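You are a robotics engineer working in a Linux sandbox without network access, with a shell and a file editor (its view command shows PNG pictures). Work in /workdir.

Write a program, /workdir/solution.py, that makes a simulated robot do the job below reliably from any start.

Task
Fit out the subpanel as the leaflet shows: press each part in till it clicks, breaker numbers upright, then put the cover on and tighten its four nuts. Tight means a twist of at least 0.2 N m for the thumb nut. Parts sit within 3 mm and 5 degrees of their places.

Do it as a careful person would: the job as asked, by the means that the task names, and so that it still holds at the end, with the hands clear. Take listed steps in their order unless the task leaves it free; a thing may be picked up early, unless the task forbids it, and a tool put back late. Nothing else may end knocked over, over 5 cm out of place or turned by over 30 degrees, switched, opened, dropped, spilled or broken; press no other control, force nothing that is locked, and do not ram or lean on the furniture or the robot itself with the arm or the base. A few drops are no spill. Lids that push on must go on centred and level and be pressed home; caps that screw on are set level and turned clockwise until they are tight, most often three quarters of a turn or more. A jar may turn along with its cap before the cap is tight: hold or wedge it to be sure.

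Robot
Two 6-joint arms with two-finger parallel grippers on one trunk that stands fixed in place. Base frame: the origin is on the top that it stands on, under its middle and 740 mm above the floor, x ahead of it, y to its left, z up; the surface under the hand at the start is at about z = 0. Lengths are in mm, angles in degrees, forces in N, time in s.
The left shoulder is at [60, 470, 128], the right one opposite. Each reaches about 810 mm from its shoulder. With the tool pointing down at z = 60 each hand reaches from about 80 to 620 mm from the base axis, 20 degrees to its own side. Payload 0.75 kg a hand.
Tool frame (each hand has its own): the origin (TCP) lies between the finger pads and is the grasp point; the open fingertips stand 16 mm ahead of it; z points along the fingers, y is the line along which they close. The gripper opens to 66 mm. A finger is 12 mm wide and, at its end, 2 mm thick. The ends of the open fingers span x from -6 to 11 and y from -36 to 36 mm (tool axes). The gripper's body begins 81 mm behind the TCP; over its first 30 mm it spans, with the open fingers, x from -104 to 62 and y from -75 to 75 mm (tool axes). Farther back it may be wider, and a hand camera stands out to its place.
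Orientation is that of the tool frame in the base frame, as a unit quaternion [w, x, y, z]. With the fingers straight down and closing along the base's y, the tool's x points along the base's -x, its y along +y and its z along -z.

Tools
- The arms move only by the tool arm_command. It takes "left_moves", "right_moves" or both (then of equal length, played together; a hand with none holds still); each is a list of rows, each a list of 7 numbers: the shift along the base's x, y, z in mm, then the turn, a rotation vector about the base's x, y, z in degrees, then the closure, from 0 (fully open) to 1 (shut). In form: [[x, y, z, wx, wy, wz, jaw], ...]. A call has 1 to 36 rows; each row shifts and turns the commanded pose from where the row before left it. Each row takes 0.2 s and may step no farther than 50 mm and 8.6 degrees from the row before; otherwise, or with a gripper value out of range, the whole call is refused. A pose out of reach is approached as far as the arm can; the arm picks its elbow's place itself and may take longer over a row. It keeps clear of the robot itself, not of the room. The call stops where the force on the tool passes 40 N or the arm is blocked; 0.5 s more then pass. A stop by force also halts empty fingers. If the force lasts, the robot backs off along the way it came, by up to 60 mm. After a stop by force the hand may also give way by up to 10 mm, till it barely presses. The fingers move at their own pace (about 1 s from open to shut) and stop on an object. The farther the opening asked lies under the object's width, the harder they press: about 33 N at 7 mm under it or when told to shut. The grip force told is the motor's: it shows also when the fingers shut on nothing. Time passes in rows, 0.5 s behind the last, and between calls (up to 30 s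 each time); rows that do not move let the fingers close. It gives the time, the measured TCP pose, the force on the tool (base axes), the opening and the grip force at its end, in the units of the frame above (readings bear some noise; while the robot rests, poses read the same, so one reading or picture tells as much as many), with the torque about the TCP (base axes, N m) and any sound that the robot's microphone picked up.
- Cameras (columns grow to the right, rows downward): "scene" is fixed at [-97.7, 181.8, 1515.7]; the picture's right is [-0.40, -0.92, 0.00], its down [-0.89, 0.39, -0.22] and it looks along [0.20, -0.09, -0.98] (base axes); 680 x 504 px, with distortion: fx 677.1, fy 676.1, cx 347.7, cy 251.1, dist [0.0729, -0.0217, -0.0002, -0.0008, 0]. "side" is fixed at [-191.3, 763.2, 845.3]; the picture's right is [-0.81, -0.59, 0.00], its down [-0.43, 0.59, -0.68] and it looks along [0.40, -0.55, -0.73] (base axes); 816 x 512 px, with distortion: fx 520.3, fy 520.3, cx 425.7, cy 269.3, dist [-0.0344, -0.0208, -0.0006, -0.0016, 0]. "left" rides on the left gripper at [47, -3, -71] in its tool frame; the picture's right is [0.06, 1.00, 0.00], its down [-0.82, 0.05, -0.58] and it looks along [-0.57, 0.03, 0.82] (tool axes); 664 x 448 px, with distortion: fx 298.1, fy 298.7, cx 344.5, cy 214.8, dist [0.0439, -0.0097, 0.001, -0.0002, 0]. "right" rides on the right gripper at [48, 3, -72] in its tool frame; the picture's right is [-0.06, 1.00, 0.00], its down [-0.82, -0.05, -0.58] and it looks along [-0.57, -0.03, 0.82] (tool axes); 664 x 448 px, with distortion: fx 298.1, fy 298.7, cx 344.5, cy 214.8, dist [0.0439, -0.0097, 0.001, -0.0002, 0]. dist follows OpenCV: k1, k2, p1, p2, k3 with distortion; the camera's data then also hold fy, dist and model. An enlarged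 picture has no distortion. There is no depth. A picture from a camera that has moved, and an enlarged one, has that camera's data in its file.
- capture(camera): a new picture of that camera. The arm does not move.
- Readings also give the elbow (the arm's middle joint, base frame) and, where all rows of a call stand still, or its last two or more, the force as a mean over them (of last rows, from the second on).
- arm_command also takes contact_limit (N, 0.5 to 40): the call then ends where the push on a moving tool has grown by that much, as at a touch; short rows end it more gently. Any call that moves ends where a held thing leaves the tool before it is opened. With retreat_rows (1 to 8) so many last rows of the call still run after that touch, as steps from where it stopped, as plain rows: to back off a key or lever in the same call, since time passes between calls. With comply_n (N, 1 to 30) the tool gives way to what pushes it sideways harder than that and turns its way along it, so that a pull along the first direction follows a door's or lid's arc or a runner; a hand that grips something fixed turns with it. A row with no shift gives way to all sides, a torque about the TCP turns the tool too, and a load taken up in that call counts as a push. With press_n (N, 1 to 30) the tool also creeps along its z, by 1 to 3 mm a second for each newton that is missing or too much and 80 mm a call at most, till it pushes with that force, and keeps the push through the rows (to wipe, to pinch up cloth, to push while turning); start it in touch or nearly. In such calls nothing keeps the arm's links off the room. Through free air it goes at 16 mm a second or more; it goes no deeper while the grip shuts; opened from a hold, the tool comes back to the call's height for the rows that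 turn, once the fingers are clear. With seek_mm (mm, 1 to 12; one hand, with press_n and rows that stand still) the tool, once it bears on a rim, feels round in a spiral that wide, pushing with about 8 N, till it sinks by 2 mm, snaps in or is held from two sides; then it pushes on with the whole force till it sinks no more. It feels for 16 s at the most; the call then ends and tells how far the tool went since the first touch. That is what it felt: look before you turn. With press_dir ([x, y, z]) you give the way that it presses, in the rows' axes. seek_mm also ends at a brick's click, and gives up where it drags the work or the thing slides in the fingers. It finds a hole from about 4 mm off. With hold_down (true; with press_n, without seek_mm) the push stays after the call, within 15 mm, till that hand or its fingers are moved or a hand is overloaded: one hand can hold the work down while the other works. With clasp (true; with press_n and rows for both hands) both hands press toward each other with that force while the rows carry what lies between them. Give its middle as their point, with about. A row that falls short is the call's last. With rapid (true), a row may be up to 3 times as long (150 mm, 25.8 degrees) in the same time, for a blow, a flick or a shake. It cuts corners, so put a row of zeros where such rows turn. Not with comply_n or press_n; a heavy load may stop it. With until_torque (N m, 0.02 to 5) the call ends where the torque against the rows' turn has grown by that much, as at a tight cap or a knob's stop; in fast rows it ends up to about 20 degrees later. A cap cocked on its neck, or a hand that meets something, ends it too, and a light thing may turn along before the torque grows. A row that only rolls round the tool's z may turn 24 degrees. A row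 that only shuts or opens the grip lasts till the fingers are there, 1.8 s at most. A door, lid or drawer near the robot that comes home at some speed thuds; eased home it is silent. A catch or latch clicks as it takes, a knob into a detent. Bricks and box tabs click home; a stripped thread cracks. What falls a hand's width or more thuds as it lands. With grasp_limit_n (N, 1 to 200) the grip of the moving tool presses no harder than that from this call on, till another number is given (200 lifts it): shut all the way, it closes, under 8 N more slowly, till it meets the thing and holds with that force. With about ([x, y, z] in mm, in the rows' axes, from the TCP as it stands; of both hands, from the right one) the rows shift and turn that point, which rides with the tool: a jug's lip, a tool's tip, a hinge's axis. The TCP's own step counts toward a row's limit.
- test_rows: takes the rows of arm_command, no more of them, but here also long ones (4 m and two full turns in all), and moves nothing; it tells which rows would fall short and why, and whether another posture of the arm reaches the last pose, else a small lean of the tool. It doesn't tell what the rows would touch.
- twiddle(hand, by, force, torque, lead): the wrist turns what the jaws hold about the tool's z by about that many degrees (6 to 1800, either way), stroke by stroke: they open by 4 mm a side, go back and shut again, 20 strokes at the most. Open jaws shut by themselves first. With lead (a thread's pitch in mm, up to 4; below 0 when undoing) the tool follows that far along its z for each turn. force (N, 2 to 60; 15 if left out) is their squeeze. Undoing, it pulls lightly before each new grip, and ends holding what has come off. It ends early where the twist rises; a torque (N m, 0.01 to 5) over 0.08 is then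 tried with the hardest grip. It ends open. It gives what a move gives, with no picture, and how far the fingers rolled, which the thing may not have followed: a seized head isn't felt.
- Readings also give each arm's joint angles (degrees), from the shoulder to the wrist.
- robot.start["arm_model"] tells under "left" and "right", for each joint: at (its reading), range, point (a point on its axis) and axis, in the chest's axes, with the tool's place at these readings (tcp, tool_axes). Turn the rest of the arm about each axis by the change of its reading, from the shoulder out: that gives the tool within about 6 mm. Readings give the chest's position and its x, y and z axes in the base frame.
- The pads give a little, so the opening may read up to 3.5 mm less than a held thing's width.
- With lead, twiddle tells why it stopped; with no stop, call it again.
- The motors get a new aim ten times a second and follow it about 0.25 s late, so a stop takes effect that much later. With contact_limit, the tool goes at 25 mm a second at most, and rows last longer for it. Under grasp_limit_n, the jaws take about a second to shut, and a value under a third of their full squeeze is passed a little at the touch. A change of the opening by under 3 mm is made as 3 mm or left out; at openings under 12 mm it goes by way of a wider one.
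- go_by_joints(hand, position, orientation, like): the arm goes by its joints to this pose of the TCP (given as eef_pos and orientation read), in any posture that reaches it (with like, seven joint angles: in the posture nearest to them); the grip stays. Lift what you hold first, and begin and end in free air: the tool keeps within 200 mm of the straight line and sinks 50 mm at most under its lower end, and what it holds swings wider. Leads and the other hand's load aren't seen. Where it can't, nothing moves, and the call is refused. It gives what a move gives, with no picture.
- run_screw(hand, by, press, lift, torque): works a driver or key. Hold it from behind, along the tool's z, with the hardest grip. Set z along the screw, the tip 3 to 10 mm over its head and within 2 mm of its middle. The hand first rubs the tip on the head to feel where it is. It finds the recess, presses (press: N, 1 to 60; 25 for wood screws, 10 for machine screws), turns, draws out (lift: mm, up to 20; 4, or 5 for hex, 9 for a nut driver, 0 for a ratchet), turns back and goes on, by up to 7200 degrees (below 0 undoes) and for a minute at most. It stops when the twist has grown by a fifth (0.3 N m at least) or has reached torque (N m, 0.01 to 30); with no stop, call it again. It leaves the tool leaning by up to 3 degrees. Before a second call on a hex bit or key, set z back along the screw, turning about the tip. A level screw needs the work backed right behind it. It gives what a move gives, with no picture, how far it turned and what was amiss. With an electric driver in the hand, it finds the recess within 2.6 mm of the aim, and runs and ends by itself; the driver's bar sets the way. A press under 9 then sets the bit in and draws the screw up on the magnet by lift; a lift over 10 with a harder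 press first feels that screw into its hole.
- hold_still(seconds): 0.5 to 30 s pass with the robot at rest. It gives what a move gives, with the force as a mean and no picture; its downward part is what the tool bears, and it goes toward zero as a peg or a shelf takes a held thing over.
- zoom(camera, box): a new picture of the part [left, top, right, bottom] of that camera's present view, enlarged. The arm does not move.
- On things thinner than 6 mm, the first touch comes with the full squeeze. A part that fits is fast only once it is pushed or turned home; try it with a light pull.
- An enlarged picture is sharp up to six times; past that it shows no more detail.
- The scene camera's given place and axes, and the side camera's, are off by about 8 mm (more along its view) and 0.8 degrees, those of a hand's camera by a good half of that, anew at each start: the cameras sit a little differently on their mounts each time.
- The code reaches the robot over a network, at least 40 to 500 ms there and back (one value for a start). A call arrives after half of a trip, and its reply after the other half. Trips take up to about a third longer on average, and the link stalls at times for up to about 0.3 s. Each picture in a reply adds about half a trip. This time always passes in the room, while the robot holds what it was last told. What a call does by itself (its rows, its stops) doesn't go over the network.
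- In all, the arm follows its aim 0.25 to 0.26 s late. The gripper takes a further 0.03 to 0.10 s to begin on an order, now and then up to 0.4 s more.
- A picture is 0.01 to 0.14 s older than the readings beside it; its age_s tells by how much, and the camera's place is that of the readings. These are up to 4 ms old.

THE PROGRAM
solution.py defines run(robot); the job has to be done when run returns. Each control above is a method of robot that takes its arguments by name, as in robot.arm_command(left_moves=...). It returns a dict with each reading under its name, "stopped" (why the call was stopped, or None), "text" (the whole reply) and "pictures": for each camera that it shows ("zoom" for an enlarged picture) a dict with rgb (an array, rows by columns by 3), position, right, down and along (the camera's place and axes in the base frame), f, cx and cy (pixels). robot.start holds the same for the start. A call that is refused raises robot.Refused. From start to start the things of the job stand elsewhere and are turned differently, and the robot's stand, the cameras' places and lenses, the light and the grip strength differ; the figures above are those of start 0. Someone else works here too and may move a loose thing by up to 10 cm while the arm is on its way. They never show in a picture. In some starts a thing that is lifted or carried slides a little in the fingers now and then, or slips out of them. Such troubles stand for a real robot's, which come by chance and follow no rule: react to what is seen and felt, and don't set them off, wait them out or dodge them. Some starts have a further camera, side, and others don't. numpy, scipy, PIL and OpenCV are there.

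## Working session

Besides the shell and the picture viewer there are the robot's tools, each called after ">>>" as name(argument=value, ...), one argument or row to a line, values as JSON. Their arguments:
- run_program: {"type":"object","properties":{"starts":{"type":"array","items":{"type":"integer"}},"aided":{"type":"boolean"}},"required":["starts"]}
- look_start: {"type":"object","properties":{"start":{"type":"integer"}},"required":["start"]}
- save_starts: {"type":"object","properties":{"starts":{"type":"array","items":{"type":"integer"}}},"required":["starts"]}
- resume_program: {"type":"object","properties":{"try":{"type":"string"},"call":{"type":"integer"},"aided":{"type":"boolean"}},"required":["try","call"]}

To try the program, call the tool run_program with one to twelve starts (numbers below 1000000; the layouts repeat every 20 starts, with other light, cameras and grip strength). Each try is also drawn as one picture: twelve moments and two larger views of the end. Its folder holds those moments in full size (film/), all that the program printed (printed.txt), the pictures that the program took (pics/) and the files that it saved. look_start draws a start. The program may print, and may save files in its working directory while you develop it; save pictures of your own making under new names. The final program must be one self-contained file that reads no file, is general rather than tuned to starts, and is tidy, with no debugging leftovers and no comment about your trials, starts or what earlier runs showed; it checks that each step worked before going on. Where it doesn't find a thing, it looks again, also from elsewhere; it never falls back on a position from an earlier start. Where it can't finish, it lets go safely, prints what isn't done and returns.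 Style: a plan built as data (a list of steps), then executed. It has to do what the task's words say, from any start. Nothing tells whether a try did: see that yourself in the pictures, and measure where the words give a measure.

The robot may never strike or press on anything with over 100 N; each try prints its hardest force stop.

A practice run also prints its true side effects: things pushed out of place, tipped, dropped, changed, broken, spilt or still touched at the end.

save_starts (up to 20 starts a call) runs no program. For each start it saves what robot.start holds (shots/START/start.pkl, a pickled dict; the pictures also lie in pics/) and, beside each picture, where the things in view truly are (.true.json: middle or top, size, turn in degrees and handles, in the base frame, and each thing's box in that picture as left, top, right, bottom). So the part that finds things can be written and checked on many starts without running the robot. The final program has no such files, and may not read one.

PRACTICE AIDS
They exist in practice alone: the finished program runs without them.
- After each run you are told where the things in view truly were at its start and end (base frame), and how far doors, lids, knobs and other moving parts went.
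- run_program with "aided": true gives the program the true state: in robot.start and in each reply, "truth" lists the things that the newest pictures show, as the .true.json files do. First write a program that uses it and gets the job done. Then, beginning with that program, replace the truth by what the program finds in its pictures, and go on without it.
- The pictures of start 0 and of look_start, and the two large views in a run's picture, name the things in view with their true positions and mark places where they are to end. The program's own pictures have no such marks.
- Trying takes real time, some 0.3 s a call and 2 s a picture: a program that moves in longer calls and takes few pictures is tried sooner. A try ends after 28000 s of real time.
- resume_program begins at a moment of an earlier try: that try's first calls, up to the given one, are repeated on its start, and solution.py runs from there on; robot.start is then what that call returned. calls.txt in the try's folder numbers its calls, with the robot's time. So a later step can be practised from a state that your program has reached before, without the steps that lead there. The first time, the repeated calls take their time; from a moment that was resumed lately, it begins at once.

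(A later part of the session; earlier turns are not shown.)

```bash
cd /workdir && sed -n 1,330p src/f_job.py
```

```text
# ---------------------------------------------------------------- the job

CRUISE = 185.0
TIGHT = 0.27  # N m
STOCK = [(COVER, 1), (DOUBLE_BREAKER, 1), (RED_BREAKER, 3), (BLUE_BREAKER, 2), (YELLOW_BREAKER, 1),
         (GROUND_BAR, 1), (BUSHING, 3), (LUG_COVER, 2), (NEUTRAL_BAR, 1), (NUT, 4)]
VIEWPOINTS = [(-20, 60, 210, -30, (0, 0)), (-60, 110, 140, -80, (0, 8)), (20, 100, 130, -130, (10, 0)),
              (10, 60, 150, -175, (-10, -8)), (-20, 30, 130, -90, (-12, 0)), (-70, 60, 135, -20, (10, 10)),
              (-10, 30, 140, 30, (0, -10))]  # over the panel, for the left hand: x, y, z, turn, lean


@dataclass
class Load:
    """A thing in a hand."""
    thing: Thing
    hold: Hold
    held: np.ndarray  # its pose in the tool's frame
    clicks: int  # that the arm had heard before
    bias: np.ndarray = field(default_factory=lambda: np.eye(4))  # how far off the camera's fit of that pose lies
    score: float = 0.0  # of that fit
    rims: list = field(default_factory=list)  # the offsets from its seat at which it did not go in

    @property
    def arm(self):
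        return self.hold.arm

    @property
    def pose(self):
        return self.arm.tool @ self.held

    @property
    def point(self):
        return self.held[:3, 3]

    @property
    def clicked(self):
        return self.arm.clicks > self.clicks

    @property
    def offset(self):
        """The offset from its seat at which it is now likeliest to go in."""
        spots = np.mgrid[-4:4.1:0.25, -4:4.1:0.25].reshape(2, -1).T
        chances = [1 - 0.45 * np.exp(-((spots - rim) ** 2).sum(1) / 2) for rim in self.rims]
        return spots[np.prod([np.exp(-(spots ** 2).sum(1) / 4), *chances], axis=0).argmax()]

    def tool_for(self, place, *shift):
        return shifted(place @ inv(self.held), *(shift or (0, 0, 0)))

    def seen(self, picture, others, spread):
        """The thing's pose in the tool's frame as the picture has it, and the share of its edges seen. spread is
        along and about the pads' own axes: across, along the closing line and down."""
        closing, down = self.hold.grasp[:3, 1], -self.hold.pose[2, :3]
        pads = pose(apply(self.hold.grasp, PADS), square([np.cross(closing, down), closing, down]))
        T, score = measure([picture], self.thing.kind, self.pose @ self.bias, spread, others, (14, 10, 6, 4, 3, 2), pads)
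        return inv(self.arm.tool) @ T, score


class Job:
    def __init__(self, robot):
        self.robot, self.arms = robot, [Arm(robot, "left"), Arm(robot, "right")]
        self.things, self.panel, self.load = [], None, None
        self.placed, self.misses = {}, []
        self.scene_fix, self.first_pictures, self.first_scene = np.eye(4), [], []
        columns = [(*arm.chain.shoulder[:2], radius, 0, top, BLACK, 0) for arm in self.arms
                   for radius, top in ((108, 22), (68, 200))]
        mast = np.array([(x - 0.34 * (z - 110), y, z) for z in (110, 600) for y in (-38, 38) for x in (-38, 38)])
        self.frame = [(Shape([(mast, BLACK, 0)], columns + [(0, 0, 54, 0, 58, GREY, 0), (0, 0, 45, 0, 135, BLACK, 0)], 10), np.eye(4))]

    def scene(self, but=None):
        return [(thing.kind.shape, thing.pose) for thing in self.things if thing is not but and not thing.lost]

    def ways(self, thing):
        return Ways(thing, self.arms, self.scene(thing) + self.frame, self.misses)

    def park(self, arm, far=False):
        spot = level(60, 730 * arm.sign, 90 * arm.sign, 330) if far else level(330, 500 * arm.sign, 0, 280)
        arm.travel(spot @ DOWN, 280)

    def use(self, arm):
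        for other in self.arms:
            if other is not arm and other.sign * other.tool[1, 3] < 400:
                self.park(other)

    # -------- getting ready

    def overview(self):
        """The scene camera's whole view and enlarged parts of it, with the arms out of the way."""
        for arm in self.arms:
            arm.jaw = OPEN
            self.park(arm)
            self.park(arm, far=True)
        whole = Picture(self.robot.capture(camera="scene")["pictures"]["scene"])
        points = whole.pixels(np.array([(x, y, 30) for x, y in product(*np.linspace(*TABLE, 20).T)]))
        pictures, size = [whole], whole.size / 2.6
        for corner in np.mgrid[0:1:3j, 0:1:3j].reshape(2, -1).T * (whole.size - size):
            if (np.abs(points - corner - size / 2) < 0.4 * size).all(1).any():
                reply = self.robot.zoom(camera="scene", box=np.r_[corner, corner + size].round().astype(int).tolist())
                pictures.append(Picture(reply["pictures"]["zoom"]))
        for picture in pictures:
            picture.place = self.scene_fix @ picture.place
        for arm in self.arms:
            self.park(arm)
        return pictures

    def align_scene(self, pictures):
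        """Corrects the scene camera's given place so that it sees the panel where the hands do."""
        picture, true = best_view(pictures, PANEL, self.panel.pose), self.panel.pose
        T = sweep(picture, PANEL.shape, true, 0.035 * picture.focal[0], rolls=(-1.5, 0, 1.5))
        T, score, _ = fit([picture], PANEL.shape, T, (8, 8, 12, 0.8, 0.8, 0.8), pivot=inv(true) @ pose(picture.eye), prior=true)
        LOG("align", score, six(true @ inv(T)))  #DBG
        if score > 0.4:
            self.scene_fix = true @ inv(T) @ self.scene_fix
            for picture in pictures:
                picture.place = true @ inv(T) @ picture.place

    def view_panel(self, arm, reach):
        """A view of the panel for calibrating the arm, or None."""
        picture, others = arm.look(), self.scene(self.panel)
        T = sweep(picture, PANEL.shape, self.panel.pose, reach, others, (-6, -3, 0, 3, 6))
        T, score, covariance = fit([picture], PANEL.shape, T, (20, 20, 20, 5, 5, 5), others, (16, 12, 8, 5, 3, 2))
        LOG("view", arm.side, round(score, 2), six(T))  #DBG
        return (arm, arm.q, inv(picture.place) @ T, covariance) if score > 0.5 else None

    def get_ready(self):
        """Finds the panel, calibrates both arms and their cameras on it, and takes stock of the parts."""
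        self.things, backdrops, views = [], {}, []
        for arm in self.arms:
            arm.reset(shifted(arm.tool, 0, 0, 20))
            arm.travel(level(300, 380 * arm.sign, 0, 260) @ DOWN, 260)
            backdrops[arm] = [self.robot.start["pictures"][arm.side]["rgb"], arm.look().rgb]
        pictures = self.overview()
        for kind in (PANEL, LEAFLET):
            self.things += [Thing(kind, T, True) for score, T in find(pictures, kind, self.scene()) if score > 0.2]
        if not self.things or self.things[0].kind is not PANEL:
            raise Failed("the panel is not in sight")
        self.panel = self.things[0]
        for arm in self.arms:
            for x, y, z, yaw, lean in VIEWPOINTS:
                place = level(x, y * arm.sign, yaw * arm.sign, z) @ pose(rotation=turn(lean[0] * arm.sign, lean[1], 0))
                arm.travel(arm.leaned(self.panel.pose @ place @ DOWN), 0)
                if arm in backdrops:
                    arm.find_mount(backdrops.pop(arm))
                first = not any(view[0] is arm for view in views)
                views += filter(None, [self.view_panel(arm, 90 if first else 45)])
                if first and views:
                    self.panel.pose = calibrate(self.arms, views, self.panel.pose)
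            if sum(view[0] is arm for view in views) < 4:
                raise Failed(f"the {arm.side} camera does not show the panel well enough")
            self.panel.pose = calibrate(self.arms, views, self.panel.pose)
            self.park(arm)
        self.align_scene(pictures)
        for thing in self.things[1:]:
            thing.pose = next((T for _, T in find(pictures, thing.kind, self.scene(thing))), thing.pose)
        for kind, count in STOCK:
            found = find(pictures, kind, self.scene(), count)
            LOG("stock", kind.name, [(round(float(s), 2), six(T)[[0, 1, 5]].round(1).tolist()) for s, T in found])  #DBG
            found = [Thing(kind, T) for score, T in found if score > 0.15]
            self.things += found + [Thing(kind, self.panel.pose, lost=True) for _ in range(count - len(found))]
        self.first_pictures, self.first_scene = pictures, self.scene() + self.frame

    # -------- finding things again

    def close_views(self, point, others, most=3):
        """Pictures of a point among these other things, from different sides, by the nearer hand."""
        arm, views = min(self.arms, key=lambda arm: np.linalg.norm(arm.chain.shoulder - point)), {}
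        ahead, back = np.degrees(np.arctan2(*(point - arm.chain.shoulder)[1::-1])), np.array([-25, 0, max(105, 135 - point[2])])
        for yaw, lean in product(range(-120, 121, 30), ((0, 0), (0, 20), (0, -20), (20, 0), (-20, 0))):
            view = arm.leaned(level(*point[:2], ahead + yaw, point[2]) @ DOWN @ pose(rotation=turn(*lean, 0)) @ pose(-back), back)
            view = shifted(view, 0, 0, max(120 - view[2, 3], 0))
            eye = (view @ arm.mount)[:3, 3]
            if yaw not in views and trace(others, eye, unit(point - eye)[None])[0] > np.linalg.norm(point - eye) - 8 \
                    and arm.joints(view) is not None and room(view, OPEN, others) > 12:
                views[yaw] = view
        self.use(arm)
        arm.jaw, views, pictures = OPEN, list(views.values()), []
        for i in np.linspace(0, len(views) - 1, min(most, len(views))).round().astype(int):
            arm.travel(views[i], 0 if pictures else CRUISE)
            pictures.append(arm.look())
        return pictures

    def inspect(self, thing, guesses):
        """Looks closely whether a thing has about one of these poses, which are at one place; if so, notes its pose."""
        kind, others, trials = thing.kind, self.scene(thing) + self.frame, []
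        pictures = self.close_views(apply(guesses[0], kind.shape.centre), others)
        surveys = [Survey(picture, others) for picture in pictures]
        for T in guesses if pictures else ():
            T = slid(pictures[len(pictures) // 2], kind, T, 12, others)
            T, score = measure(pictures, kind, T, (6, 6, 6, 10, 10, 10), others, (18, 12, 8, 5, 3, 2))
            if all(np.linalg.norm(apply(T, kind.shape.centre) - apply(U, shape.centre)) > 12 or shape is not kind.shape for shape, U in others):
                hue = np.mean([hue_match(picture, kind, T, others) for picture in pictures])
                trials.append((score * hue ** 0.5 + 0.5 * min(np.mean([survey.supports(kind, T) for survey in surveys]), 0.3), score, T))
        LOG("inspect", kind.name, len(pictures), [(round(float(m), 2), round(float(s), 2), fallen(T)) for m, s, T in trials])  #DBG
        merit, score, T = max(trials, key=lambda trial: trial[0], default=(0, 0, None))
        thing.lost = merit < 0.45 and score < 0.7
        if not thing.lost:
            thing.pose = T
            thing.pose = level(*apply(T, (0, 0, kind.grip))[:2], yaw_of(T)) if thing.stands else T
            LOG("found", apply(T, kind.shape.centre), T[:3, 2], T[:3, 0], thing.stands)  #DBG
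        return not thing.lost

    def leads(self, thing, pictures):
        """Where a lost thing may be, the likeliest first; each lead is a list of poses at one place."""
        def strange(surveys, most):
            patches = sorted(((*patch, survey) for survey in surveys for patch in survey.strangers(kind)), key=lambda p: -p[0])
            fresh = (patch for patch in patches if all(np.linalg.norm(patch[1] - other) > kind.shape.radius for other in tried))
            for strength, place, survey in islice(fresh, most):
                tried.append(place)
                LOG("lead", kind.name, strength, place)  #DBG
                yield survey.resting_poses(kind, place)

        kind, scene, tried = thing.kind, self.scene() + self.frame, []
        yield from strange([Survey(picture, scene, earlier, self.first_scene)
                            for picture, earlier in zip(pictures[1:], self.first_pictures[1:])], 3)
        yield [thing.pose]
        yield from ([T, T @ level(0, 0, 180)] for score, T in find(pictures, kind, self.scene(), 2) if score > 0.1)
        spots = np.mgrid[60:600:165, -560:600:160, 80:81].reshape(3, -1).T
        for spot in sorted(spots, key=lambda spot: np.linalg.norm(spot - thing.pose[:3, 3])):
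            yield from strange([Survey(picture, scene) for picture in self.close_views(spot, scene, 2)], 1)

    def look_again(self, needed):
        """Checks that the loose things are where they were, and searches for those that are not: once at least,
        and each time for the kind that is needed."""
        pictures = self.overview()
        surveys = {picture: Survey(picture, self.scene() + self.frame, earlier, self.first_scene)
                   for picture, earlier in zip(pictures, self.first_pictures)}
        for thing in self.things:
            if not thing.fitted and not thing.lost:
                thing.lost = not surveys[best_view(pictures, thing.kind, thing.pose)].confirms(thing.kind, thing.pose)
        LOG("lost", [thing.kind.name for thing in self.wanted(needed)])  #DBG
        for thing in sorted(self.wanted(needed), key=lambda thing: -thing.kind.shape.radius):
            thing.sought = not any(self.inspect(thing, guesses) for guesses in self.leads(thing, pictures))

    def wanted(self, needed):
        return [thing for thing in self.things if thing.lost and (thing.kind is needed or not thing.sought)]

    def stand_up(self, thing):
        """Takes a thing from where it has fallen and stands it upright on a free place, in as many carries as that takes."""
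        for _ in range(5):
            holds = self.ways(thing).righting(thing.pose)
            if not holds:
                raise Failed(f"the fingers can't get at the {thing.kind.name}")
            LOG("righting", thing.kind.name, holds[0].arm.side, [(round(h.cost, 1), fallen(h.pose), h.width, h.tool[:3, 3].round(), h.tool[:3, 2]) for h in holds])  #DBG
            self.put_down(self.pick(thing, holds[0]), holds[1].pose)
            middle = pose(thing.kind.shape.centre)
            turns = [(0, 0, 0), (0, 0, 180), (180, 0, 0), (90, 0, 0), (-90, 0, 0)]
            if not self.inspect(thing, [thing.pose @ middle @ pose(rotation=turn(by)) @ inv(middle) for by in turns]):
                raise Failed(f"the {thing.kind.name} is not where it was put")
            if thing.stands:
                return
        raise Failed(f"the {thing.kind.name} does not stand up")

    def tidy_up(self, needed):
        """Finds what is lost and stands up what has fallen. The cover is taken as it lies."""
        if self.wanted(needed):
            self.look_again(needed)
        fell = [thing for thing in self.things if not (thing.fitted or thing.lost or thing.stands or thing.kind is COVER)]
        for thing in sorted(fell, key=lambda thing: -apply(thing.pose, thing.kind.shape.centre)[2]):
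            self.stand_up(thing)

    # -------- picking and putting down

    def spot(self, arm, thing):
        """Measures a thing that is to be picked with the hand's camera."""
        picture, kind, others, old = arm.look(), thing.kind, self.scene(thing), thing.pose
        spread = (8, 8, 0.7, 0.3, 0.3, 8 if kind.period or fallen(old) == 1 else 0.01)
        T, score = measure([picture], kind, old, spread, others, (18, 12, 8, 5, 3, 2))
        if score < 0.6:
            T, score = max((T, score), measure([picture], kind, slid(picture, kind, old, 15, others), spread, others,
                                               (12, 8, 5, 3, 2, 2)), key=lambda trial: trial[1])
        LOG("spot", kind.name, score, hue_match(picture, kind, T, others), gap(old, T))  #DBG
        thing.lost = score < 0.4
        if thing.lost:
            raise Failed(f"the {kind.name} is not where it was")
        middle = apply(old, kind.shape.centre)
        thing.pose = level(*apply(T, kind.shape.centre)[:2], gap(old, T)[5], middle[2]) @ pose(-middle) @ old

    def pick(self, thing, hold):
        """Looks at a thing from close by and closes the fingers on it."""
        kind, arm, back = thing.kind, hold.arm, max(60, 115 - hold.tool[2, 3])
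        self.use(arm)
        arm.jaw, thing.pose = OPEN, hold.pose
        view = arm.leaned(hold.tool @ pose((0, 0, -back)))
        points = apply(view, hand_points(OPEN))
        view = shifted(view, 0, 0, max(Relief(self.scene(), points, 24).lift(points) + 15, 0))
        arm.travel(shifted(view, 0, 0, 15), CRUISE)
        arm.reset(view)
        self.spot(arm, thing)
        goal = thing.pose @ hold.grasp
        arm.jaw = hold.opening
        if goal[2, 2] > -0.97:
            arm.glide(shifted(goal, 0, 0, 40), self.scene())
        arm.slide(shifted(goal, 0, 0, 24))
        arm.settle(shifted(goal, 0, 0, 24), (2, 2, 5, 2, 2, 2), (0, 0, TIP), 3)
        stopped = arm.slide(shifted(goal, 0, 0, 1), speed=10, free=False)
        if not (stopped or arm.tool[2, 3] > goal[2, 3] + 5 and arm.force[2] > 5):
            arm.settle(goal, (1.5, 1.5, 1.5, 2, 2, 2), (0, 0, TIP), 3)
            arm.grip(0)
        LOG("gripped", kind.name, arm.opening, six(inv(goal) @ arm.tool))  #DBG
        if arm.jaw or not -4.5 < arm.opening - hold.width < 3:
            self.misses.append(hold.tool)
            thing.lost = True
            raise Failed(f"the fingers missed the {kind.name}")
        arm.holding = arm.opening
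        self.load = load = Load(thing, hold, inv(arm.tool) @ thing.pose, arm.clicks)
        picture, others = arm.look(), self.scene(thing)
        load.held[1, 3] = inv(hold.grasp)[1, 3]
        before = load.held  #DBG
        standing, score = load.seen(picture, others, (1.5, 0.3, 0.05, 0.05, 0.05, 1 if kind.period else 0.01))
        load.held = standing if score > 0.4 else load.held
        loose, load.score = load.seen(picture, others, self.play(kind))
        load.bias = inv(load.held) @ loose if load.score > 0.4 else load.bias
        LOG("standing", load.score, six(inv(before) @ load.held), six(load.bias))  #DBG
        return load

    @staticmethod
    def play(kind):
        """How far a thing may slide and turn between the pads."""
        return 3, 0.3, 3, 1, 6, 1 if kind.period else 0.01

    def check_load(self, load):
        """Looks whether the thing has slid in the fingers."""
        seen, score = load.seen(load.arm.look(), self.scene(load.thing), self.play(load.thing.kind))
        held, points = seen @ inv(load.bias), load.thing.kind.shape.points
        moved = np.linalg.norm(apply(held, points) - apply(load.held, points), axis=1).max()
        LOG("hold", load.thing.kind.name, score, moved, six(inv(load.held) @ held))  #DBG
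        if score > 0.45 and moved > np.interp(min(score, load.score), (0.6, 0.8), (3.6, 1.2)):
            load.held = held
```

```bash
cd /workdir && sed -n 331,610p src/f_job.py
```

```text
    def carry(self, load, place, height):
        """Takes a load to this height over the place."""
        shape = load.thing.kind.shape
        load.arm.glide(load.tool_for(place, 0, 0, height), self.scene(load.thing),
                       [apply(load.held, shape.points[::3]), apply(load.held, shape.skin[0])])
        self.check_load(load)

    def put_down(self, load, place):
        arm, thing, points = load.arm, load.thing, load.thing.kind.shape.points
        self.carry(load, place, 20)
        for height, speed in ((7, 10), (-2, 5)):
            arm.slide(load.tool_for(place, 0, 0, height), speed=speed, free=False)
        height = apply(load.pose, points)[:, 2].min()
        LOG("put", six(load.pose), height, arm.force)  #DBG
        if height > 1.5:
            arm.push(3, apply(load.held, thing.kind.shape.centre))
            height = apply(load.pose, points)[:, 2].min()
        arm.push(0, load.point)
        if height > 8:
            self.misses.append(load.tool_for(place))
            raise Failed(f"something lies where the {thing.kind.name} was to be put")
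        middle = apply(place, thing.kind.shape.centre)
        thing.pose = level(*apply(load.pose, thing.kind.shape.centre)[:2], gap(place, load.pose)[5], middle[2]) @ pose(-middle) @ place
        arm.grip(load.hold.width + 12)
        self.load = None
        arm.rise(45, speed=20)

    def let_go(self):
        """Puts down what a hand still holds and takes both hands up. Returns whether that worked."""
        for _ in range(3):
            try:
                load = self.load
                if load and load.arm.holding:
                    load.arm.push(0, load.point)
                    load.arm.rise(25, speed=10, free=False)
                    ways = self.ways(load.thing)
                    tilts = sorted(stances(load.hold.grasp), key=lambda stance: (stance[1], abs(stance[0])))
                    self.put_down(load, next((end for tilt, _ in tilts for end in ways.landings(load.hold, tilt)), load.hold).pose)
                elif load:
                    load.thing.pose, load.thing.lost, self.load = load.pose, True, None
                for arm in self.arms:
                    if arm.tool[2, 3] < CRUISE - 5:
                        arm.push(0, (0, 0, 0))
                        arm.grip(max(arm.jaw, arm.opening + 10))
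                    if arm.tool[2, 3] < CRUISE - 5 or not arm.aim_known:
                        arm.rise(max(CRUISE - arm.tool[2, 3], 10), speed=20, free=False)
                return True
            except Failed as reason:
                print(f"while letting go: {reason}")
        return False

    def fetch(self, kind, seat):
        """Takes a thing of the kind into a hand that reaches the seat; returns it and the pose that it is to have."""
        things = [thing for thing in self.things if thing.kind is kind and not thing.fitted and not thing.lost]
        if not things:
            raise Failed(f"no {kind.name} in sight")
        for _ in range(4):
            hop = route([self.ways(thing) for thing in things], seat)
            if not hop:
                self.stand_up(things[0])
                continue
            thing, start, end, last = hop
            LOG("route", kind.name, start.arm.side, last, "tilt", np.degrees(np.arccos(-0.99999 * start.tool[2, 2])), start.cost, end.cost, six(start.pose)[[0, 1, 5]], six(end.pose)[[0, 1, 5]])  #DBG
            load = self.pick(thing, start)
            if last:
                return load, end.pose
            self.put_down(load, end.pose)
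            things = [thing]
        raise Failed(f"the {kind.name} can't be brought to its place")

    # -------- fitting

    def bring(self, step):
        """Brings a thing into the step's seat; returns the load and that seat."""
        load, seat = self.fetch(step.kind, self.panel.pose @ step.seat)
        self.carry(load, shifted(seat, *step.beside, 0), step.kind.entry + 20)
        if any(step.beside):
            load.arm.slide(load.tool_for(seat, *step.beside, step.kind.entry + 11), speed=10)
        self.lower_in(load, seat)
        return load, seat

    def leave(self, step, load, seat):
        load.thing.pose, load.thing.fitted = seat, True
        self.load, self.placed[step] = None, load

    def lower_in(self, load, seat):
        """Lowers a load into its seat. If it comes to sit on a rim, tries again round about."""
        arm, kind = load.arm, load.thing.kind
        within = (0.8, 0.8, 3, 0.6, 0.6, 0.25) if kind is COVER else (0.8, 0.8, 3, 1.2, 1.2, 0.8 if kind.period else 5)
        while len(load.rims) < 22:
            tool, offset = load.tool_for(seat), load.offset
            if np.abs(gap(tool, arm.placed(arm.needed(tool)))).max() > 2.5 or room(tool, kind.width + 2, self.scene(load.thing)) < -1:
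                raise Failed(f"the {kind.name} has slid too far in the fingers")
            arm.slide(load.tool_for(seat, *offset, kind.entry + 6), speed=8)
            arm.settle(load.tool_for(seat, *offset, kind.entry + 5), within, load.point, 4)
            above = gap(seat, load.pose)[:2]
            arm.slide(load.tool_for(seat, *offset, kind.entry - 3), speed=4, free=False)
            height = load.pose[2, 3] - seat[2, 3]
            for newtons in (4, 6, 8, 8, 8, 8):
                arm.push(newtons, load.point)
                before, height = height, load.pose[2, 3] - seat[2, 3]
                LOG("lower", newtons, gap(seat, load.pose), arm.force, offset)  #DBG
                if height < 1.5 or before - height < 0.5 and newtons == 8:
                    break
            if load.clicked or height + min(load.bias[2, 3], 0) < kind.sunk:
                return
            load.rims.append(above)
            self.back_out(load, seat)
        raise Failed(f"the {kind.name} does not go into its place")

    def back_out(self, load, seat):
        """Lifts a load off the rim of its seat."""
        x, y, height = gap(seat, load.pose)[:3]
        load.rims.append((x, y))
        load.arm.push(0, load.point)
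        load.arm.rise(load.thing.kind.entry + 14 - height, speed=8)
        self.check_load(load)

    @staticmethod
    def press(load, point, forces):
        """Presses harder and harder till the thing clicks or the hand slides down it; returns whether either happened."""
        arm, start, gain = load.arm, load.arm.tool[2, 3], 1.0
        for newtons in forces:
            if load.clicked or arm.tool[2, 3] < start - 4.5:
                break
            stopped = arm.push(gain * newtons, point)
            LOG("press", newtons, gain, arm.tool[2, 3] - start, arm.force, load.clicked)  #DBG
            if stopped:
                break
            gain = np.clip(gain * newtons / max(arm.force[2], 1), 0.75, 1.15)
        gave = arm.tool[2, 3] < start - 4.5
        arm.push(0, point)
        return load.clicked or gave

    def press_on_top(self, load):
        """Presses a thing that sits in its place with the fingertips."""
        arm, kind, tips = load.arm, load.thing.kind, pose((3.5, 0, TIP))
        on_top = pose(load.thing.pose[:3, 3] + (0, 0, kind.top), (load.thing.pose @ load.hold.grasp)[:3, :3]) @ inv(tips)
        arm.travel(shifted(on_top, 0, 0, 16), 0 if np.linalg.norm(gap(arm.tool, on_top)[:2]) < 20 else CRUISE)
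        arm.grip(kind.straddle)
        arm.slide(shifted(on_top, 0, 0, 9), speed=8)
        arm.settle(shifted(on_top, 0, 0, 8), (1.3, 1.3, 3, 3, 3, 5), tips[:3, 3], 3)
        arm.slide(shifted(on_top, 0, 0, -3), speed=4, free=False)
        self.press(load, tips[:3, 3], (20, 30, 37, 44))

    def press_in(self, step):
        """Sets a part in and presses till it clicks: with the holding fingers first, then on its top."""
        if step not in self.placed:
            load, seat = self.bring(step)
            for _ in range(2):
                if self.press(load, load.point, (19, 28, 35)):
                    break
                self.back_out(load, seat)
                self.lower_in(load, seat)
            self.leave(step, load, seat)
            load.arm.push(0, load.point)
            load.arm.grip(step.kind.width + 10)
        load = self.placed[step]
        for _ in range(2):
            if not load.clicked:
                self.press_on_top(load)
        load.arm.rise(45, speed=15)
        if not load.clicked:
            self.take_back(step)
            raise Failed(f"the {step.kind.name} did not click")

    def take_back(self, step):
        """Counts a thing that has not taken in its place as loose again."""
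        thing = self.placed.pop(step).thing
        thing.fitted, thing.lost = False, True

    def lay_on(self, step):
        load, seat = self.bring(step)
        self.leave(step, load, seat)
        load.arm.push(0, load.point)
        load.arm.grip(step.kind.width + 12)
        load.arm.rise(45, speed=15)

    # -------- nuts

    def free_spins(self, load, seat):
        """How far the hand can turn about the stud with its hold on the nut: clockwise and the other way."""
        ends, others = [], self.scene(load.thing) + self.frame
        for direction in (-10, 10):
            spin, roll = 0, load.arm.needed(seat @ load.hold.grasp)[5]
            while abs(spin) < 300:
                tools = [seat @ level(0, 0, spin + direction, z) @ load.hold.grasp for z in (0, NUT.entry)]
                readings = [load.arm.joints(tool) for tool in tools]
                if any(q is None or abs(q[5]) > 160 or abs(q[5] - roll) > 40 for q in readings) \
                        or room(tools[0], NUT.width + 12, others, False) < 3:
                    break
                spin, roll = spin + direction, readings[0][5]
            ends.append(spin)
        return ends

    def swing(self, load, seat, start, end, height, sink=0.0, slow=False, **options):
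        """Turns the hand about the stud from one spin to another, with the nut at this height over its seat."""
        shares = np.linspace(0, 1, int(abs(end - start) / 20) + 2)[1:]
        path = [load.arm.needed(seat @ level(0, 0, start + s * (end - start), height - s * sink) @ load.hold.grasp)
                for s in shares]
        return load.arm.follow(path, 20, spin=7.8 if slow or load.hold.grasp[2, 2] > -0.999 else 22, **options)

    def nut_height(self, step):
        """Measures how far over its seat a nut on its stud is."""
        load = self.placed[step]
        arm, seat, picture, others = load.arm, load.thing.pose, load.arm.look(), self.scene(load.thing)
        T, score = max((measure([picture], NUT, shifted(seat, 0, 0, height), (0.4, 0.4, 2, 0.1, 0.1, 0.01), others)
                        for height in (0.5, 3.5, 6.5)), key=lambda trial: trial[1])
        LOG("nut", score, gap(seat, T)[:3], "hand", gap(seat, arm.tool @ inv(load.hold.grasp))[:3])  #DBG
        if score < 0.35:
            if arm.tool[2, 3] > (seat @ load.hold.grasp)[2, 3] + 20:
                self.take_back(step)
            raise Failed("the thumb nut does not show on its stud")
        return T[2, 3] - seat[2, 3]

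    def start_nut(self, step):
        """Sets a nut on its stud and turns it till the thread holds it against a light pull."""
        load, seat = self.bring(step)
        arm = load.arm
        for _ in range(4):
            low = self.free_spins(load, seat)[0]
            arm.push(0, load.point)
            self.swing(load, seat, 0, low, load.pose[2, 3] - seat[2, 3], 1.5, free=False)
            seat, height = seat @ level(0, 0, low), load.pose[2, 3]
            arm.push(2, load.point, (0, 0, 1))
            LOG("pull", load.pose[2, 3] - height, arm.force)  #DBG
            if load.pose[2, 3] < height + 1.2:
                self.leave(step, load, seat)
                return arm.push(0, load.point)
            arm.rise(12, speed=8)
            seat = seat @ level(0, 0, self.free_spins(load, seat)[1] / 2)
            arm.travel(load.tool_for(seat, 0, 0, NUT.entry + 12), 0)
            self.check_load(load)
            self.lower_in(load, seat)
        raise Failed("the thumb nut does not take the thread")

    def screw_on(self, step):
        """Runs a nut down stroke by stroke. It is tight once it is down and a new stroke meets the twist at once."""
        at_nut = step not in self.placed
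        if at_nut:
            self.start_nut(step)
        load = self.placed[step]
        arm, seat, height, stops = load.arm, load.thing.pose, 7.0, 0
        low, high = self.free_spins(load, seat)
        LOG("spins", low, high)  #DBG
        stroke = min(high - low, 270)
        for count in range(int(3600 / max(stroke, 50))):
            if at_nut:
                arm.grip(NUT.width + 12)
                self.swing(load, seat, high - stroke if count else 0, high, height)
            else:
                above = seat @ level(0, 0, high, 28) @ load.hold.grasp
                self.use(arm)
                arm.jaw = NUT.width + 14
                arm.travel(above, 0 if np.linalg.norm(gap(arm.tool, above)[:2]) < 20 else CRUISE)
                arm.settle(above, (2, 2, 4, 3, 3, 9), (0, 0, TIP), 2)
            if not at_nut or count % round(270 / stroke) == 0:
                height = self.nut_height(step)
            hold = seat @ level(0, 0, high, height) @ load.hold.grasp
            if not at_nut:
                arm.slide(hold, speed=8)
            arm.settle(hold, (2, 2, 2, 3, 3, 9), (0, 0, TIP), 2)
            arm.grip(0)
            if not -4 < arm.opening - NUT.width < 3:
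                raise Failed("the fingers missed the thumb nut")
            sink = np.clip(height, 0, PITCH * stroke / 360)
            stopped = self.swing(load, seat, high, high - stroke, height, sink, height < 2, free=False, until_torque=TIGHT)
            turned = (20 - yaw_of(arm.tool @ inv(hold))) % 360 - 20
            LOG("stroke", count, height, turned, stopped, arm.reply[arm.side + "_moment"], arm.opening)  #DBG
            height, at_nut, stops = height - sink, not stopped, stops + bool(stopped)
            if stopped:
                arm.grip(NUT.width + 14)
                arm.rise(28, speed=12)
                if "torque" in stopped and turned < 70 and self.nut_height(step) < 2.5:
                    return arm.rise(30)
            if stops == 5:
                break
        raise Failed("the thumb nut does not get tight")
```

```bash
cd /workdir && cat dev/main.py dev/drops.py dev/harness.py; cat dev/t_find.py; ls runs/030_start46 | head -40
```

```text
from harness import *
from sol import *
from harness import LOG
import traceback
import drops
TRIES=[6]; DROP=set()
def steps(job,first=0,last=99,skip=()):
    for i,step in list(enumerate(PLAN))[first:last]:
        if i in skip: continue
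        checkpoint(job,step.name,step=step.name)
        if i in DROP: drops.arm_for(job,step,int(abs(job.panel.pose[0,3])*1000)+i)
        try:
            if not attempt(job,step.name,lambda: carry_out(job,step),TRIES[0]): print('GAVE UP',step.name); LOG('GAVE UP',step.name); return
        except Exception: LOG(traceback.format_exc()); print('CRASH at',step.name); return
    checkpoint(job,'end',step='end')
    for arm in job.arms: job.park(arm)
    print('DONE')
def ready(robot):
    job=Job(Rec(robot)); assert attempt(job,'ready',job.get_ready,2); return job
def fresh(robot,last=99,skip=()):
    steps(ready(robot),0,last,skip)
def resume(robot,n=99,skip=()):
    job,x=auto_restore(robot); i=[s.name for s in PLAN].index(x['step'])
    steps(job,i,i+n,skip)
"""dev only: drops each part once on purpose, and draws what the search makes of it."""
from harness import *
import sol, dbg, vis
from sol import *
from harness import LOG
STATE={'armed':False,'job':None,'rng':None,'seat':None,'modes':None}
_send=Arm.send; _glide=Arm.glide; _inspect=Job.inspect; _close=Job.close_views; _over=Job.overview
def glide(self,goal,scene,cargo=()):
    job=STATE['job']
    STATE['now']=bool(STATE['armed'] and len(cargo) and np.linalg.norm((goal@job.load.held)[:2,3]-STATE['seat'][:2,3])<15)
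    try: return _glide(self,goal,scene,cargo)
    finally: STATE['now']=False
def send(self,aims,**o):
    if not STATE.get('now'): return _send(self,aims,**o)
    job,rng=STATE['job'],STATE['rng']; STATE['now']=STATE['armed']=False
    P=np.array([(inv(job.panel.pose)@self.placed(q)@job.load.held)[:3,3] for q in aims])
    out=np.maximum(np.abs(P[:,0])-118,np.abs(P[:,1])-148)
    mode=rng.choice(STATE['modes'])
    wall=int(np.argmax(out<0))
    k={'wall':wall-1+rng.integers(-1,1),'in':rng.integers(wall,max(len(aims)-3,wall+1)),'any':rng.integers(2,len(aims)-2)}[mode]
    k=int(np.clip(k,1,len(aims)-3)); LOG('DROP',job.load.thing.kind.name,mode,P[k+1])
    _send(self,aims[:k][:-1][:max(k-3,0)]) if k>33 else None
    first=max(k-3,0) if k>33 else 0
    part=aims[first:k+3]; poses=[self.chain.forward(q)[0] for q in [self.aim,*part]]
    rows=[[*map(float,gap(a,b)),1.0 if i+first<k else max(0,1-(self.holding+10)/OPEN)] for i,(a,b) in enumerate(zip(poses,poses[1:]))]
    self.aim=part[-1]; self.holding=0.0; self.jaw=min(self.opening+10,OPEN)
    self.call(self.robot.arm_command,**{self.side+'_moves':rows})
    raise Failed('dropped on purpose')
LAST={}
def close_views(self,*a):
    LAST['pics']=_close(self,*a); return LAST['pics']
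def slim(pics):
    return pics
def overview(self):
    pics=_over(self)
    if self.first_pictures:
        slim(self.first_pictures)
        with open(f'look_{REC[0].n}.pkl','wb') as f: P(f).dump((self,pics))
    return pics
def sheet(thing,pics,others,title,ok):
    ims=[]
    for p in pics:
        c=apply(thing.pose,thing.kind.shape.centre); r=int(np.clip(thing.kind.shape.radius*p.scale(pose(c))*1.3,50,300)); 
        im=dbg.overlay(p,[(thing.kind.shape,thing.pose)],2,others=others); u=np.clip(p.pixels(c),0,p.size).astype(int)*2+600
        im=cv2.resize(cv2.copyMakeBorder(im,600,600,600,600,0)[u[1]-2*r:u[1]+2*r,u[0]-2*r:u[0]+2*r],(200,200),interpolation=cv2.INTER_AREA); ims.append(im)
    while len(ims)<3: ims.append(np.zeros((200,200,3),np.uint8))
    im=np.hstack(ims); cv2.putText(im,title,(3,14),0,.5,(0,255,0) if ok else (255,0,0),2); return im
def inspect(self,thing,guesses):
    old=thing.pose; ok=_inspect(self,thing,guesses); n=REC[0].n
    with open(f'insp_{n}.pkl','wb') as f: P(f).dump((thing.kind,guesses,self.scene(thing),slim(LAST['pics']),thing.pose,ok))
    shown=Thing(thing.kind,thing.pose if ok else guesses[0])
    vis.save(f'insp_{n:04d}.png',sheet(shown,LAST['pics'],self.scene(thing),f'{os.getcwd().split("_")[-1]} #{n} {thing.kind.name} f{fallen(shown.pose)}',ok))
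    return ok
Arm.send,Arm.glide,Job.inspect,Job.close_views,Job.overview=send,glide,inspect,close_views,overview
def arm_for(job,step,seed,modes=('wall','wall','in','any')):
    STATE.update(armed=True,job=job,rng=np.random.default_rng(seed),seat=job.panel.pose@step.seat,modes=modes)
import os; os.environ['OMP_NUM_THREADS']=os.environ['OPENBLAS_NUM_THREADS']='1'
import sys,pickle,time,numpy as np,cv2
cv2.setNumThreads(1)
import sol
np.set_printoptions(precision=2,suppress=True,linewidth=200)
LOGF=[None]; REC=[None]
def LOG(*a):
    if LOGF[0] is None: LOGF[0]=open('log.txt','a')
    r=REC[0]
    print(f'#{r.n if r else 0}',*[round(float(x),2) if isinstance(x,(float,np.floating)) else x for x in a],file=LOGF[0],flush=True)
sol.LOG=LOG
SKIP=('time_s','left_','right_','chest ','stops so far')
class Rec:
    def __init__(s,robot,n=0): s._r=robot; s.n=n; s.start=robot.start; s.Refused=robot.Refused; REC[0]=s; s.f=open('replies.pkl','ab')
    def __getattr__(s,k):
        f=getattr(s._r,k)
        def call(**a):
            try: r=f(**a)
            except s.Refused as e: s.n+=1; LOG('REFUSED',k,e); raise
            s.n+=1
            extra=[l for l in r['text'].split('\n') if not l.startswith(SKIP) and 'joints allow' not in l] if k not in('capture','zoom') else []
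            if extra or r['stopped']: LOG('>>',k,r['stopped'],extra)
            pickle.dump((s.n,k,a,{x:y for x,y in r.items() if x not in('pictures',)}),s.f); s.f.flush()
            return r
        return call
KINDS={v.name:v for v in vars(sol).values() if isinstance(v,sol.Kind)}; KINDS.update({'step '+v.name:v for v in sol.PLAN})
SHAPES={id(v.shape):k for k,v in KINDS.items() if isinstance(v,sol.Kind)}; KINDS.update({'shape '+k:KINDS[k].shape for k in SHAPES.values()})
class P(pickle.Pickler):
    def persistent_id(s,o): return 'shape '+SHAPES[id(o)] if id(o) in SHAPES else 'step '+o.name if isinstance(o,sol.Step) else o.name if isinstance(o,sol.Kind) else 'robot' if isinstance(o,Rec) else None
def checkpoint(job,name=None,**extra):
    n=REC[0].n
    with open(f'ck_{n}.pkl','wb') as f: P(f).dump((job,extra))
    LOG('checkpoint',name)
def restore(path,robot=None):
    rec=Rec(robot,int(path.split('_')[-1][:-4])) if robot else None
    class U(pickle.Unpickler):
        def persistent_load(s,i): return rec if i=='robot' else KINDS[i]
    return U(open(path,'rb')).load()
sol.CHECKPOINT=checkpoint
def replay(job,d,upto):
    f=open(d+'/replies.pkl','rb'); aims={a.side:a.chain.forward(a.aim)[0] for a in job.arms}
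    while True:
        try: n,k,args,r=pickle.load(f)
        except EOFError: break
        if n>upto: break
        for arm in job.arms:
            s=arm.side
            if k=='arm_command' and s+'_moves' in args:
                for row in args[s+'_moves']: aims[s]=sol.pose(aims[s][:3,3]+row[:3],sol.turn(row[3:6])@aims[s][:3,:3]); arm.jaw=66*(1-row[6])
                arm.read(r); arm.aim=arm.chain.solve(aims[s],arm.q)
    if REC[0]: REC[0].n=upto
FROM=['/workdir/runs/0[2-9][0-9]*']
def auto_restore(robot):
    import glob
    t=robot.start['time_s']; c=[]
    for f in glob.glob(FROM[0]+'/ck_*.pkl'):
        try:
            job,_=restore(f)
        except Exception: continue
        r=max((a.reply for a in job.arms),key=lambda r:r['time_s'])
        c.append((sum(np.abs(np.subtract(r[s+'_eef_pos'],robot.start[s+'_eef_pos'])).sum() for s in ('left','right'))+.02*abs(r['time_s']-t),f))
    d,f=min(c); out=restore(f,robot); LOG('restored',f,d); return out
import sys,time
from vis import survey,save,grid,ortho
from sol import *
KINDS=[(PANEL,1),(LEAFLET,1),(COVER,1),(DOUBLE_BREAKER,1),(RED_BREAKER,3),(BLUE_BREAKER,2),(YELLOW_BREAKER,1),(GROUND_BAR,1),(BUSHING,3),(LUG_COVER,2),(NEUTRAL_BAR,1),(NUT,4)]
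for i in map(int,sys.argv[1:]):
    ps,truth=survey(i); pics=[Picture(p) for p in ps]; t0=time.time(); known=[]; line=f'{i}:'
    for kind,n in KINDS:
        f=find(pics,kind,known,n+1)
        tr=[t for t in truth if t["name"].replace("panel ","").replace("cable ","")==kind.name]
        line+=f' {kind.name.replace(" ","")[:6]}['
        for k,(s,T) in enumerate(f[:n+1]):
            ok=''
            if tr and k<n and kind is not NUT:
                t=min(tr,key=lambda t:np.hypot(*(T[:2,3]-t['centre'][:2]))); d=np.hypot(*(T[:2,3]-t['centre'][:2]))
                a=(yaw_of(T)-t['yaw']-90+(90 if kind.period==180 else 0)*0) if 'yaw' in t else 0
                if kind.period: a=(a+kind.period/2)%kind.period-kind.period/2
                ok='X' if d>35 else ('R%d'%a if kind.period and abs(a)>6 else '')
            line+=f'{"|" if k==n else " " if k else ""}{s*100:.0f}{ok}'
        line+=']'
        known+=[(kind.shape,T) for s,T in f[:n]]
    print(line,round(time.time()-t0))
calls.txt
ck_532.pkl
ck_54.pkl
film
film.png
insp_0076.png
insp_0086.png
insp_0096.png
insp_0107.png
insp_0117.png
insp_0133.png
insp_0153.png
insp_0164.png
insp_0175.png
insp_0194.png
insp_0204.png
insp_0215.png
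insp_0236.png
insp_0243.png
insp_0254.png
insp_0264.png
insp_0275.png
insp_0285.png
insp_0300.png
insp_0319.png
insp_0330.png
insp_0341.png
insp_0352.png
insp_0372.png
insp_0383.png
insp_0404.png
insp_0415.png
insp_0425.png
insp_0437.png
insp_0454.png
insp_0466.png
insp_0471.png
insp_0481.png
insp_0493.png
insp_0503.png
```

```bash
cd /workdir && for s in 42 43 47; do echo "=== $s"; grep -v settle runs/030_start$s/log.txt | grep -E "DROP|drop|FAILED|lead|inspect|found|righting|lost" | cut -c1-260 | head -24; done
```

```text
=== 42
#62 DROP cover wall [ -7.88 153.31 110.67]
#63 FAILED cover dropped on purpose
#82 lost ['cover']
#82 lead cover 0.43 [344.89 250.32   7.76]
#88 inspect cover 3 [(0.76, 0.65, 0), (0.4, 0.38, 0), (0.1, 0.09, 0), (-0.05, 0.05, 0), (-0.01, 0.06, 0), (-0.1, 0.06, 0)]
#88 found [324.05 265.72  63.15] [0.05 0.33 0.94] [ 0.99 -0.11 -0.01] False
#117 DROP thumb nut wall [-62.53 159.27 107.4 ]
#118 FAILED thumb nut 1 dropped on purpose
#137 lost ['thumb nut']
#137 lead thumb nut 1.08 [304.87 236.32   4.68]
#143 inspect thumb nut 3 [(0.5, 0.39, 0), (0.53, 0.42, 0), (0.54, 0.43, 2), (0.56, 0.45, 0), (0.56, 0.46, 0), (0.54, 0.43, 2), (0.54, 0.42, 2), (0.38, 0.25, 1)]
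#143 found [302.25 239.04   8.69] [ 0.17 -0.27  0.95] [0.83 0.55 0.01] False
#143 righting thumb nut left [(np.float64(1.5), 0, 25.6, array([305., 236.,  22.]), array([-0.15, -0.07, -0.99])), (np.float64(0.7), 0, 25.6, array([416., 460.,  22.]), array([ 0.34,  0.  , -0.94]))]
#163 inspect thumb nut 3 [(0.72, 0.59, 0), (0.75, 0.62, 0), (0.67, 0.54, 2), (0.41, 0.26, 1), (0.48, 0.34, 1)]
#163 found [422.34 460.07   7.78] [ 0.04 -0.    1.  ] [ 0.36 -0.93 -0.01] True
#260 DROP thumb nut wall [-135.67  -55.55  101.52]
#261 FAILED thumb nut 2 dropped on purpose
#280 lost ['thumb nut']
#280 lead thumb nut 0.86 [184.23 -45.43   4.87]
#286 inspect thumb nut 3 [(0.54, 0.41, 0), (0.62, 0.5, 0), (0.56, 0.44, 0), (0.62, 0.49, 2), (0.57, 0.45, 0), (0.64, 0.52, 2), (0.58, 0.45, 0), (0.61, 0.48, 2), (0.64, 0.51, 2), (0.66, 0.53, 2)]
#286 found [181.37 -43.45   6.49] [ 0.06  0.1  -0.99] [ 0.41 -0.91 -0.06] False
#286 FAILED thumb nut 2 the fingers can't get at the thumb nut
#289 FAILED thumb nut 2 the fingers can't get at the thumb nut
#289 FAILED thumb nut 2 the fingers can't get at the thumb nut
=== 43
#61 DROP cover wall [ -2.5  154.41 107.96]
#62 FAILED cover dropped on purpose
#81 lost ['cover']
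#81 lead cover 0.38 [354.32 316.75   7.46]
#87 inspect cover 3 [(0.82, 0.71, 0), (0.31, 0.2, 0), (0.21, 0.19, 0), (0.32, 0.29, 0), (0.01, 0.09, 0), (-0.05, 0.04, 0), (-0.05, 0.04, 0)]
#87 found [338.5  324.18  63.63] [0.01 0.34 0.94] [ 1.   -0.04  0.01] False
#114 DROP thumb nut in [-92.62 134.58 109.8 ]
#115 FAILED thumb nut 1 dropped on purpose
#134 lost ['thumb nut']
#134 lead thumb nut 0.72 [415.58 374.95   4.33]
#140 inspect thumb nut 3 [(0.73, 0.62, 0), (0.57, 0.45, 2), (0.71, 0.6, 0), (0.67, 0.56, 0), (0.4, 0.27, 1), (0.43, 0.29, 1), (0.44, 0.31, 1)]
#140 found [412.24 373.84   7.18] [ 0.04 -0.02  1.  ] [0.35 0.94 0.01] True
#241 FAILED thumb nut 2 the fingers missed the thumb nut
#260 lost ['thumb nut']
#260 lead thumb nut 0.92 [ 62.64 -56.33   4.88]
#266 inspect thumb nut 3 [(0.49, 0.44, 0), (0.49, 0.45, 0), (0.47, 0.46, 0), (0.47, 0.48, 0), (0.46, 0.48, 0), (0.46, 0.39, 2), (0.48, 0.42, 2), (0.46, 0.39, 2), (0.48, 0.4, 2), (0.46, 0.39, 2), (0.44, 0.37, 2)]
#266 found [ 62.45 -57.55   9.03] [-0.22 -0.    0.98] [-0.53 -0.84 -0.12] False
#266 righting thumb nut right [(np.float64(1.8), 0, 25.6, array([ 70., -61.,  20.]), array([-0.43,  0.2 , -0.88])), (np.float64(2.0), 0, 25.6, array([ 448., -445.,   16.]), array([-0.56,  0.32, -0.77]))]
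#269 FAILED thumb nut 2 the thumb nut is not where it was
#288 lost ['thumb nut']
#288 lead thumb nut 0.92 [ 62.64 -56.33   4.88]
#294 inspect thumb nut 3 [(0.5, 0.44, 0), (0.51, 0.46, 0), (0.48, 0.44, 0), (0.52, 0.5, 0), (0.51, 0.49, 0), (0.47, 0.39, 2), (0.48, 0.39, 2), (0.46, 0.38, 2), (0.48, 0.4, 2), (0.49, 0.4, 2), (0.43, 0.35, 2)]
#294 found [ 59.77 -56.37   8.53] [ 0.01 -0.07  1.  ] [-0.97 -0.26 -0.01] True
#318 DROP thumb nut any [  -7.21 -144.69  100.57]
=== 47
#61 DROP cover wall [-14.12 136.37 108.32]
#62 FAILED cover dropped on purpose
#81 lost ['cover']
#81 lead cover 0.45 [346.1  285.36   7.7 ]
#87 inspect cover 3 [(0.81, 0.69, 0), (0.25, 0.15, 0), (0.11, 0.1, 0), (0.18, 0.12, 0), (0.39, 0.31, 0), (-0.01, 0.05, 0), (-0.03, 0.07, 0)]
#87 found [313.1  265.91  62.91] [0.05 0.34 0.94] [ 0.99 -0.15  0.  ] False
#113 DROP thumb nut any [ 49.38 206.74  61.23]
#114 FAILED thumb nut 1 dropped on purpose
#133 lost ['thumb nut']
#133 lead thumb nut 1.1 [426.19 278.3    4.52]
#139 inspect thumb nut 3 [(0.74, 0.62, 0), (0.59, 0.47, 2), (0.58, 0.45, 0), (0.75, 0.63, 0), (0.62, 0.5, 2), (0.64, 0.51, 0), (0.58, 0.45, 2), (0.55, 0.42, 2)]
#139 found [424.81 279.35   8.61] [ 0.1  -0.04  0.99] [ 0.99 -0.11 -0.1 ] True
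#236 DROP thumb nut in [-85.76 -72.89  98.43]
#237 FAILED thumb nut 2 dropped on purpose
#256 lost ['thumb nut']
#256 lead thumb nut 0.99 [169.2  -28.45   4.82]
#262 inspect thumb nut 3 [(0.61, 0.48, 0), (0.64, 0.52, 2), (0.62, 0.5, 0), (0.62, 0.5, 0), (0.62, 0.5, 0), (0.62, 0.5, 0), (0.67, 0.54, 2), (0.4, 0.27, 1), (0.64, 0.52, 2)]
#262 found [168.12 -28.71   6.68] [ 0.16  0.07 -0.98] [-0.06  1.    0.06] False
#262 righting thumb nut right [(np.float64(6.0), 2, 25.6, array([162., -35.,  10.]), array([ 0.47,  0.43, -0.77])), (np.float64(2.9), 1, 25.6, array([ 450., -431.,   23.]), array([ 0.37,  0.64, -0.67]))]
#268 FAILED thumb nut 2 the fingers missed the thumb nut
#287 lost ['thumb nut']
#287 lead thumb nut 0.98 [168.96 -30.24   4.82]
#293 inspect thumb nut 3 [(0.61, 0.48, 0), (0.64, 0.52, 0), (0.6, 0.48, 0), (0.58, 0.46, 0), (0.61, 0.49, 0), (0.61, 0.48, 0), (0.66, 0.54, 2), (0.64, 0.51, 2), (0.63, 0.5, 2), (0.68, 0.56, 2), (0.63, 0.51, 0), (0.47, 0.36, 2)]
#293 found [167.99 -29.65   6.39] [ 0.19 -0.04 -0.98] [0.29 0.96 0.02] False
```

```bash
cd /workdir && ls runs/030_start42 | tr '\n' ' '; echo; cat runs/030_start42/printed.txt | cut -c1-200 | tail -30; grep -v settle runs/030_start46/log.txt | grep -E "stock|align|view" | cut -c1-250
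```

```text
calls.txt ck_109.pkl ck_121.pkl ck_237.pkl ck_264.pkl ck_289.pkl ck_54.pkl ck_66.pkl film film.png insp_0088.png insp_0143.png insp_0163.png insp_0286.png insp_143.pkl insp_163.pkl insp_286.pkl insp_88.pkl log.txt look_137.pkl look_280.pkl look_82.pkl pics printed.txt replies.pkl solution.py 
cover: dropped on purpose
thumb nut 1: dropped on purpose
thumb nut 2: dropped on purpose
thumb nut 2: the fingers can't get at the thumb nut
thumb nut 2: the fingers can't get at the thumb nut
thumb nut 2: the fingers can't get at the thumb nut
thumb nut 2: the fingers can't get at the thumb nut
GAVE UP thumb nut 2
#25 view left 0.92 [341.1   52.54  -0.24   0.33   0.02   1.61]
#27 view left 0.88 [343.99  51.31   0.29  -0.22  -0.08   1.64]
#29 view left 0.85 [342.65  47.8    1.19  -0.54   0.35   1.67]
#31 view left 0.81 [342.02  48.65   0.19   0.02   0.02   1.51]
#33 view left 0.84 [341.52  50.29  -0.09   0.02   0.13   1.68]
#35 view left 0.92 [342.77  52.53   0.37   0.09  -0.22   1.56]
#37 view left 0.88 [340.74  50.08  -0.22  -0.09   0.17   1.71]
#41 view right 0.9 [344.15  43.53  -4.92  -2.02  -1.2    0.93]
#43 view right 0.89 [343.14  50.26  -0.88   0.32   0.1    0.01]
#45 view right 0.74 [344.64  49.78   0.53   0.45   0.    -0.19]
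#47 view right 0.66 [344.31  50.05   0.6    0.64   0.17   0.2 ]
#49 view right 0.85 [345.06  50.94  -0.02   0.43  -0.03   0.07]
#51 view right 0.91 [344.15  50.92  -1.81   0.19   0.41   0.19]
#53 view right 0.87 [345.18  49.93  -1.28  -0.     0.47   0.21]
#54 align 0.8 [ 7.49  8.98  0.01  0.63 -0.44  0.74]
#54 stock cover [(0.9, [314.7, 403.2, 3.8])]
#54 stock double breaker [(0.87, [369.8, -295.4, -15.2])]
#54 stock red breaker [(0.9, [151.4, -337.7, 10.0]), (0.88, [252.5, -241.2, -8.3]), (0.84, [150.3, -223.4, 23.3])]
#54 stock blue breaker [(0.92, [376.1, -220.3, -18.3]), (0.9, [386.3, -166.9, -1.7])]
#54 stock yellow breaker [(0.79, [257.0, -164.1, -18.5])]
#54 stock ground bar [(0.64, [255.1, -359.4, 67.5])]
#54 stock bushing [(0.94, [450.3, -271.6, -0.0]), (0.17, [215.2, -284.5, 0.0]), (0.09, [245.5, -281.1, 0.0])]
#54 stock lug cover [(0.93, [575.2, -353.6, -3.8]), (0.81, [516.3, -336.5, 3.0])]
#54 stock neutral bar []
#54 stock thumb nut [(0.77, [581.3, 393.4, -2.9]), (0.76, [537.7, 341.8, -4.6]), (0.73, [559.8, 460.8, -1.1]), (0.7, [495.1, 270.7, -3.3])]
```

```bash
cd /workdir && python - <<'E'
import cv2,numpy as np,glob
fs=['runs/030_start42/insp_0286.png','runs/030_start42/insp_0143.png','runs/030_start47/insp_0262.png','runs/030_start47/insp_0293.png','runs/030_start43/insp_0266.png']+sorted(glob.glob('runs/030_start43/insp_*.png'))[-1:]+sorted(glob.glob('runs/030_start44/insp_*.png'))[1:3]
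print(fs)
ims=[cv2.imread(f) for f in fs]
cv2.imwrite('/tmp/a.png',np.vstack([np.hstack(ims[i:i+2]) for i in range(0,8,2)]))
E
```

```text
['runs/030_start42/insp_0286.png', 'runs/030_start42/insp_0143.png', 'runs/030_start47/insp_0262.png', 'runs/030_start47/insp_0293.png', 'runs/030_start43/insp_0266.png', 'runs/030_start43/insp_0356.png', 'runs/030_start44/insp_0139.png']Traceback (most recent call last):
  File "<stdin>", line 5, in <module>
    return _nx.concatenate(arrs, 0, dtype=dtype, casting=casting)
           ~~~~~~~~~~~~~~~^^^^^^^^^^^^^^^^^^^^^^^^^^^^^^^^^^^^^^^
ValueError: all the input array dimensions except for the concatenation axis must match exactly, but along dimension 1, the array at index 0 has size 1200 and the array at index 3 has size 600
```

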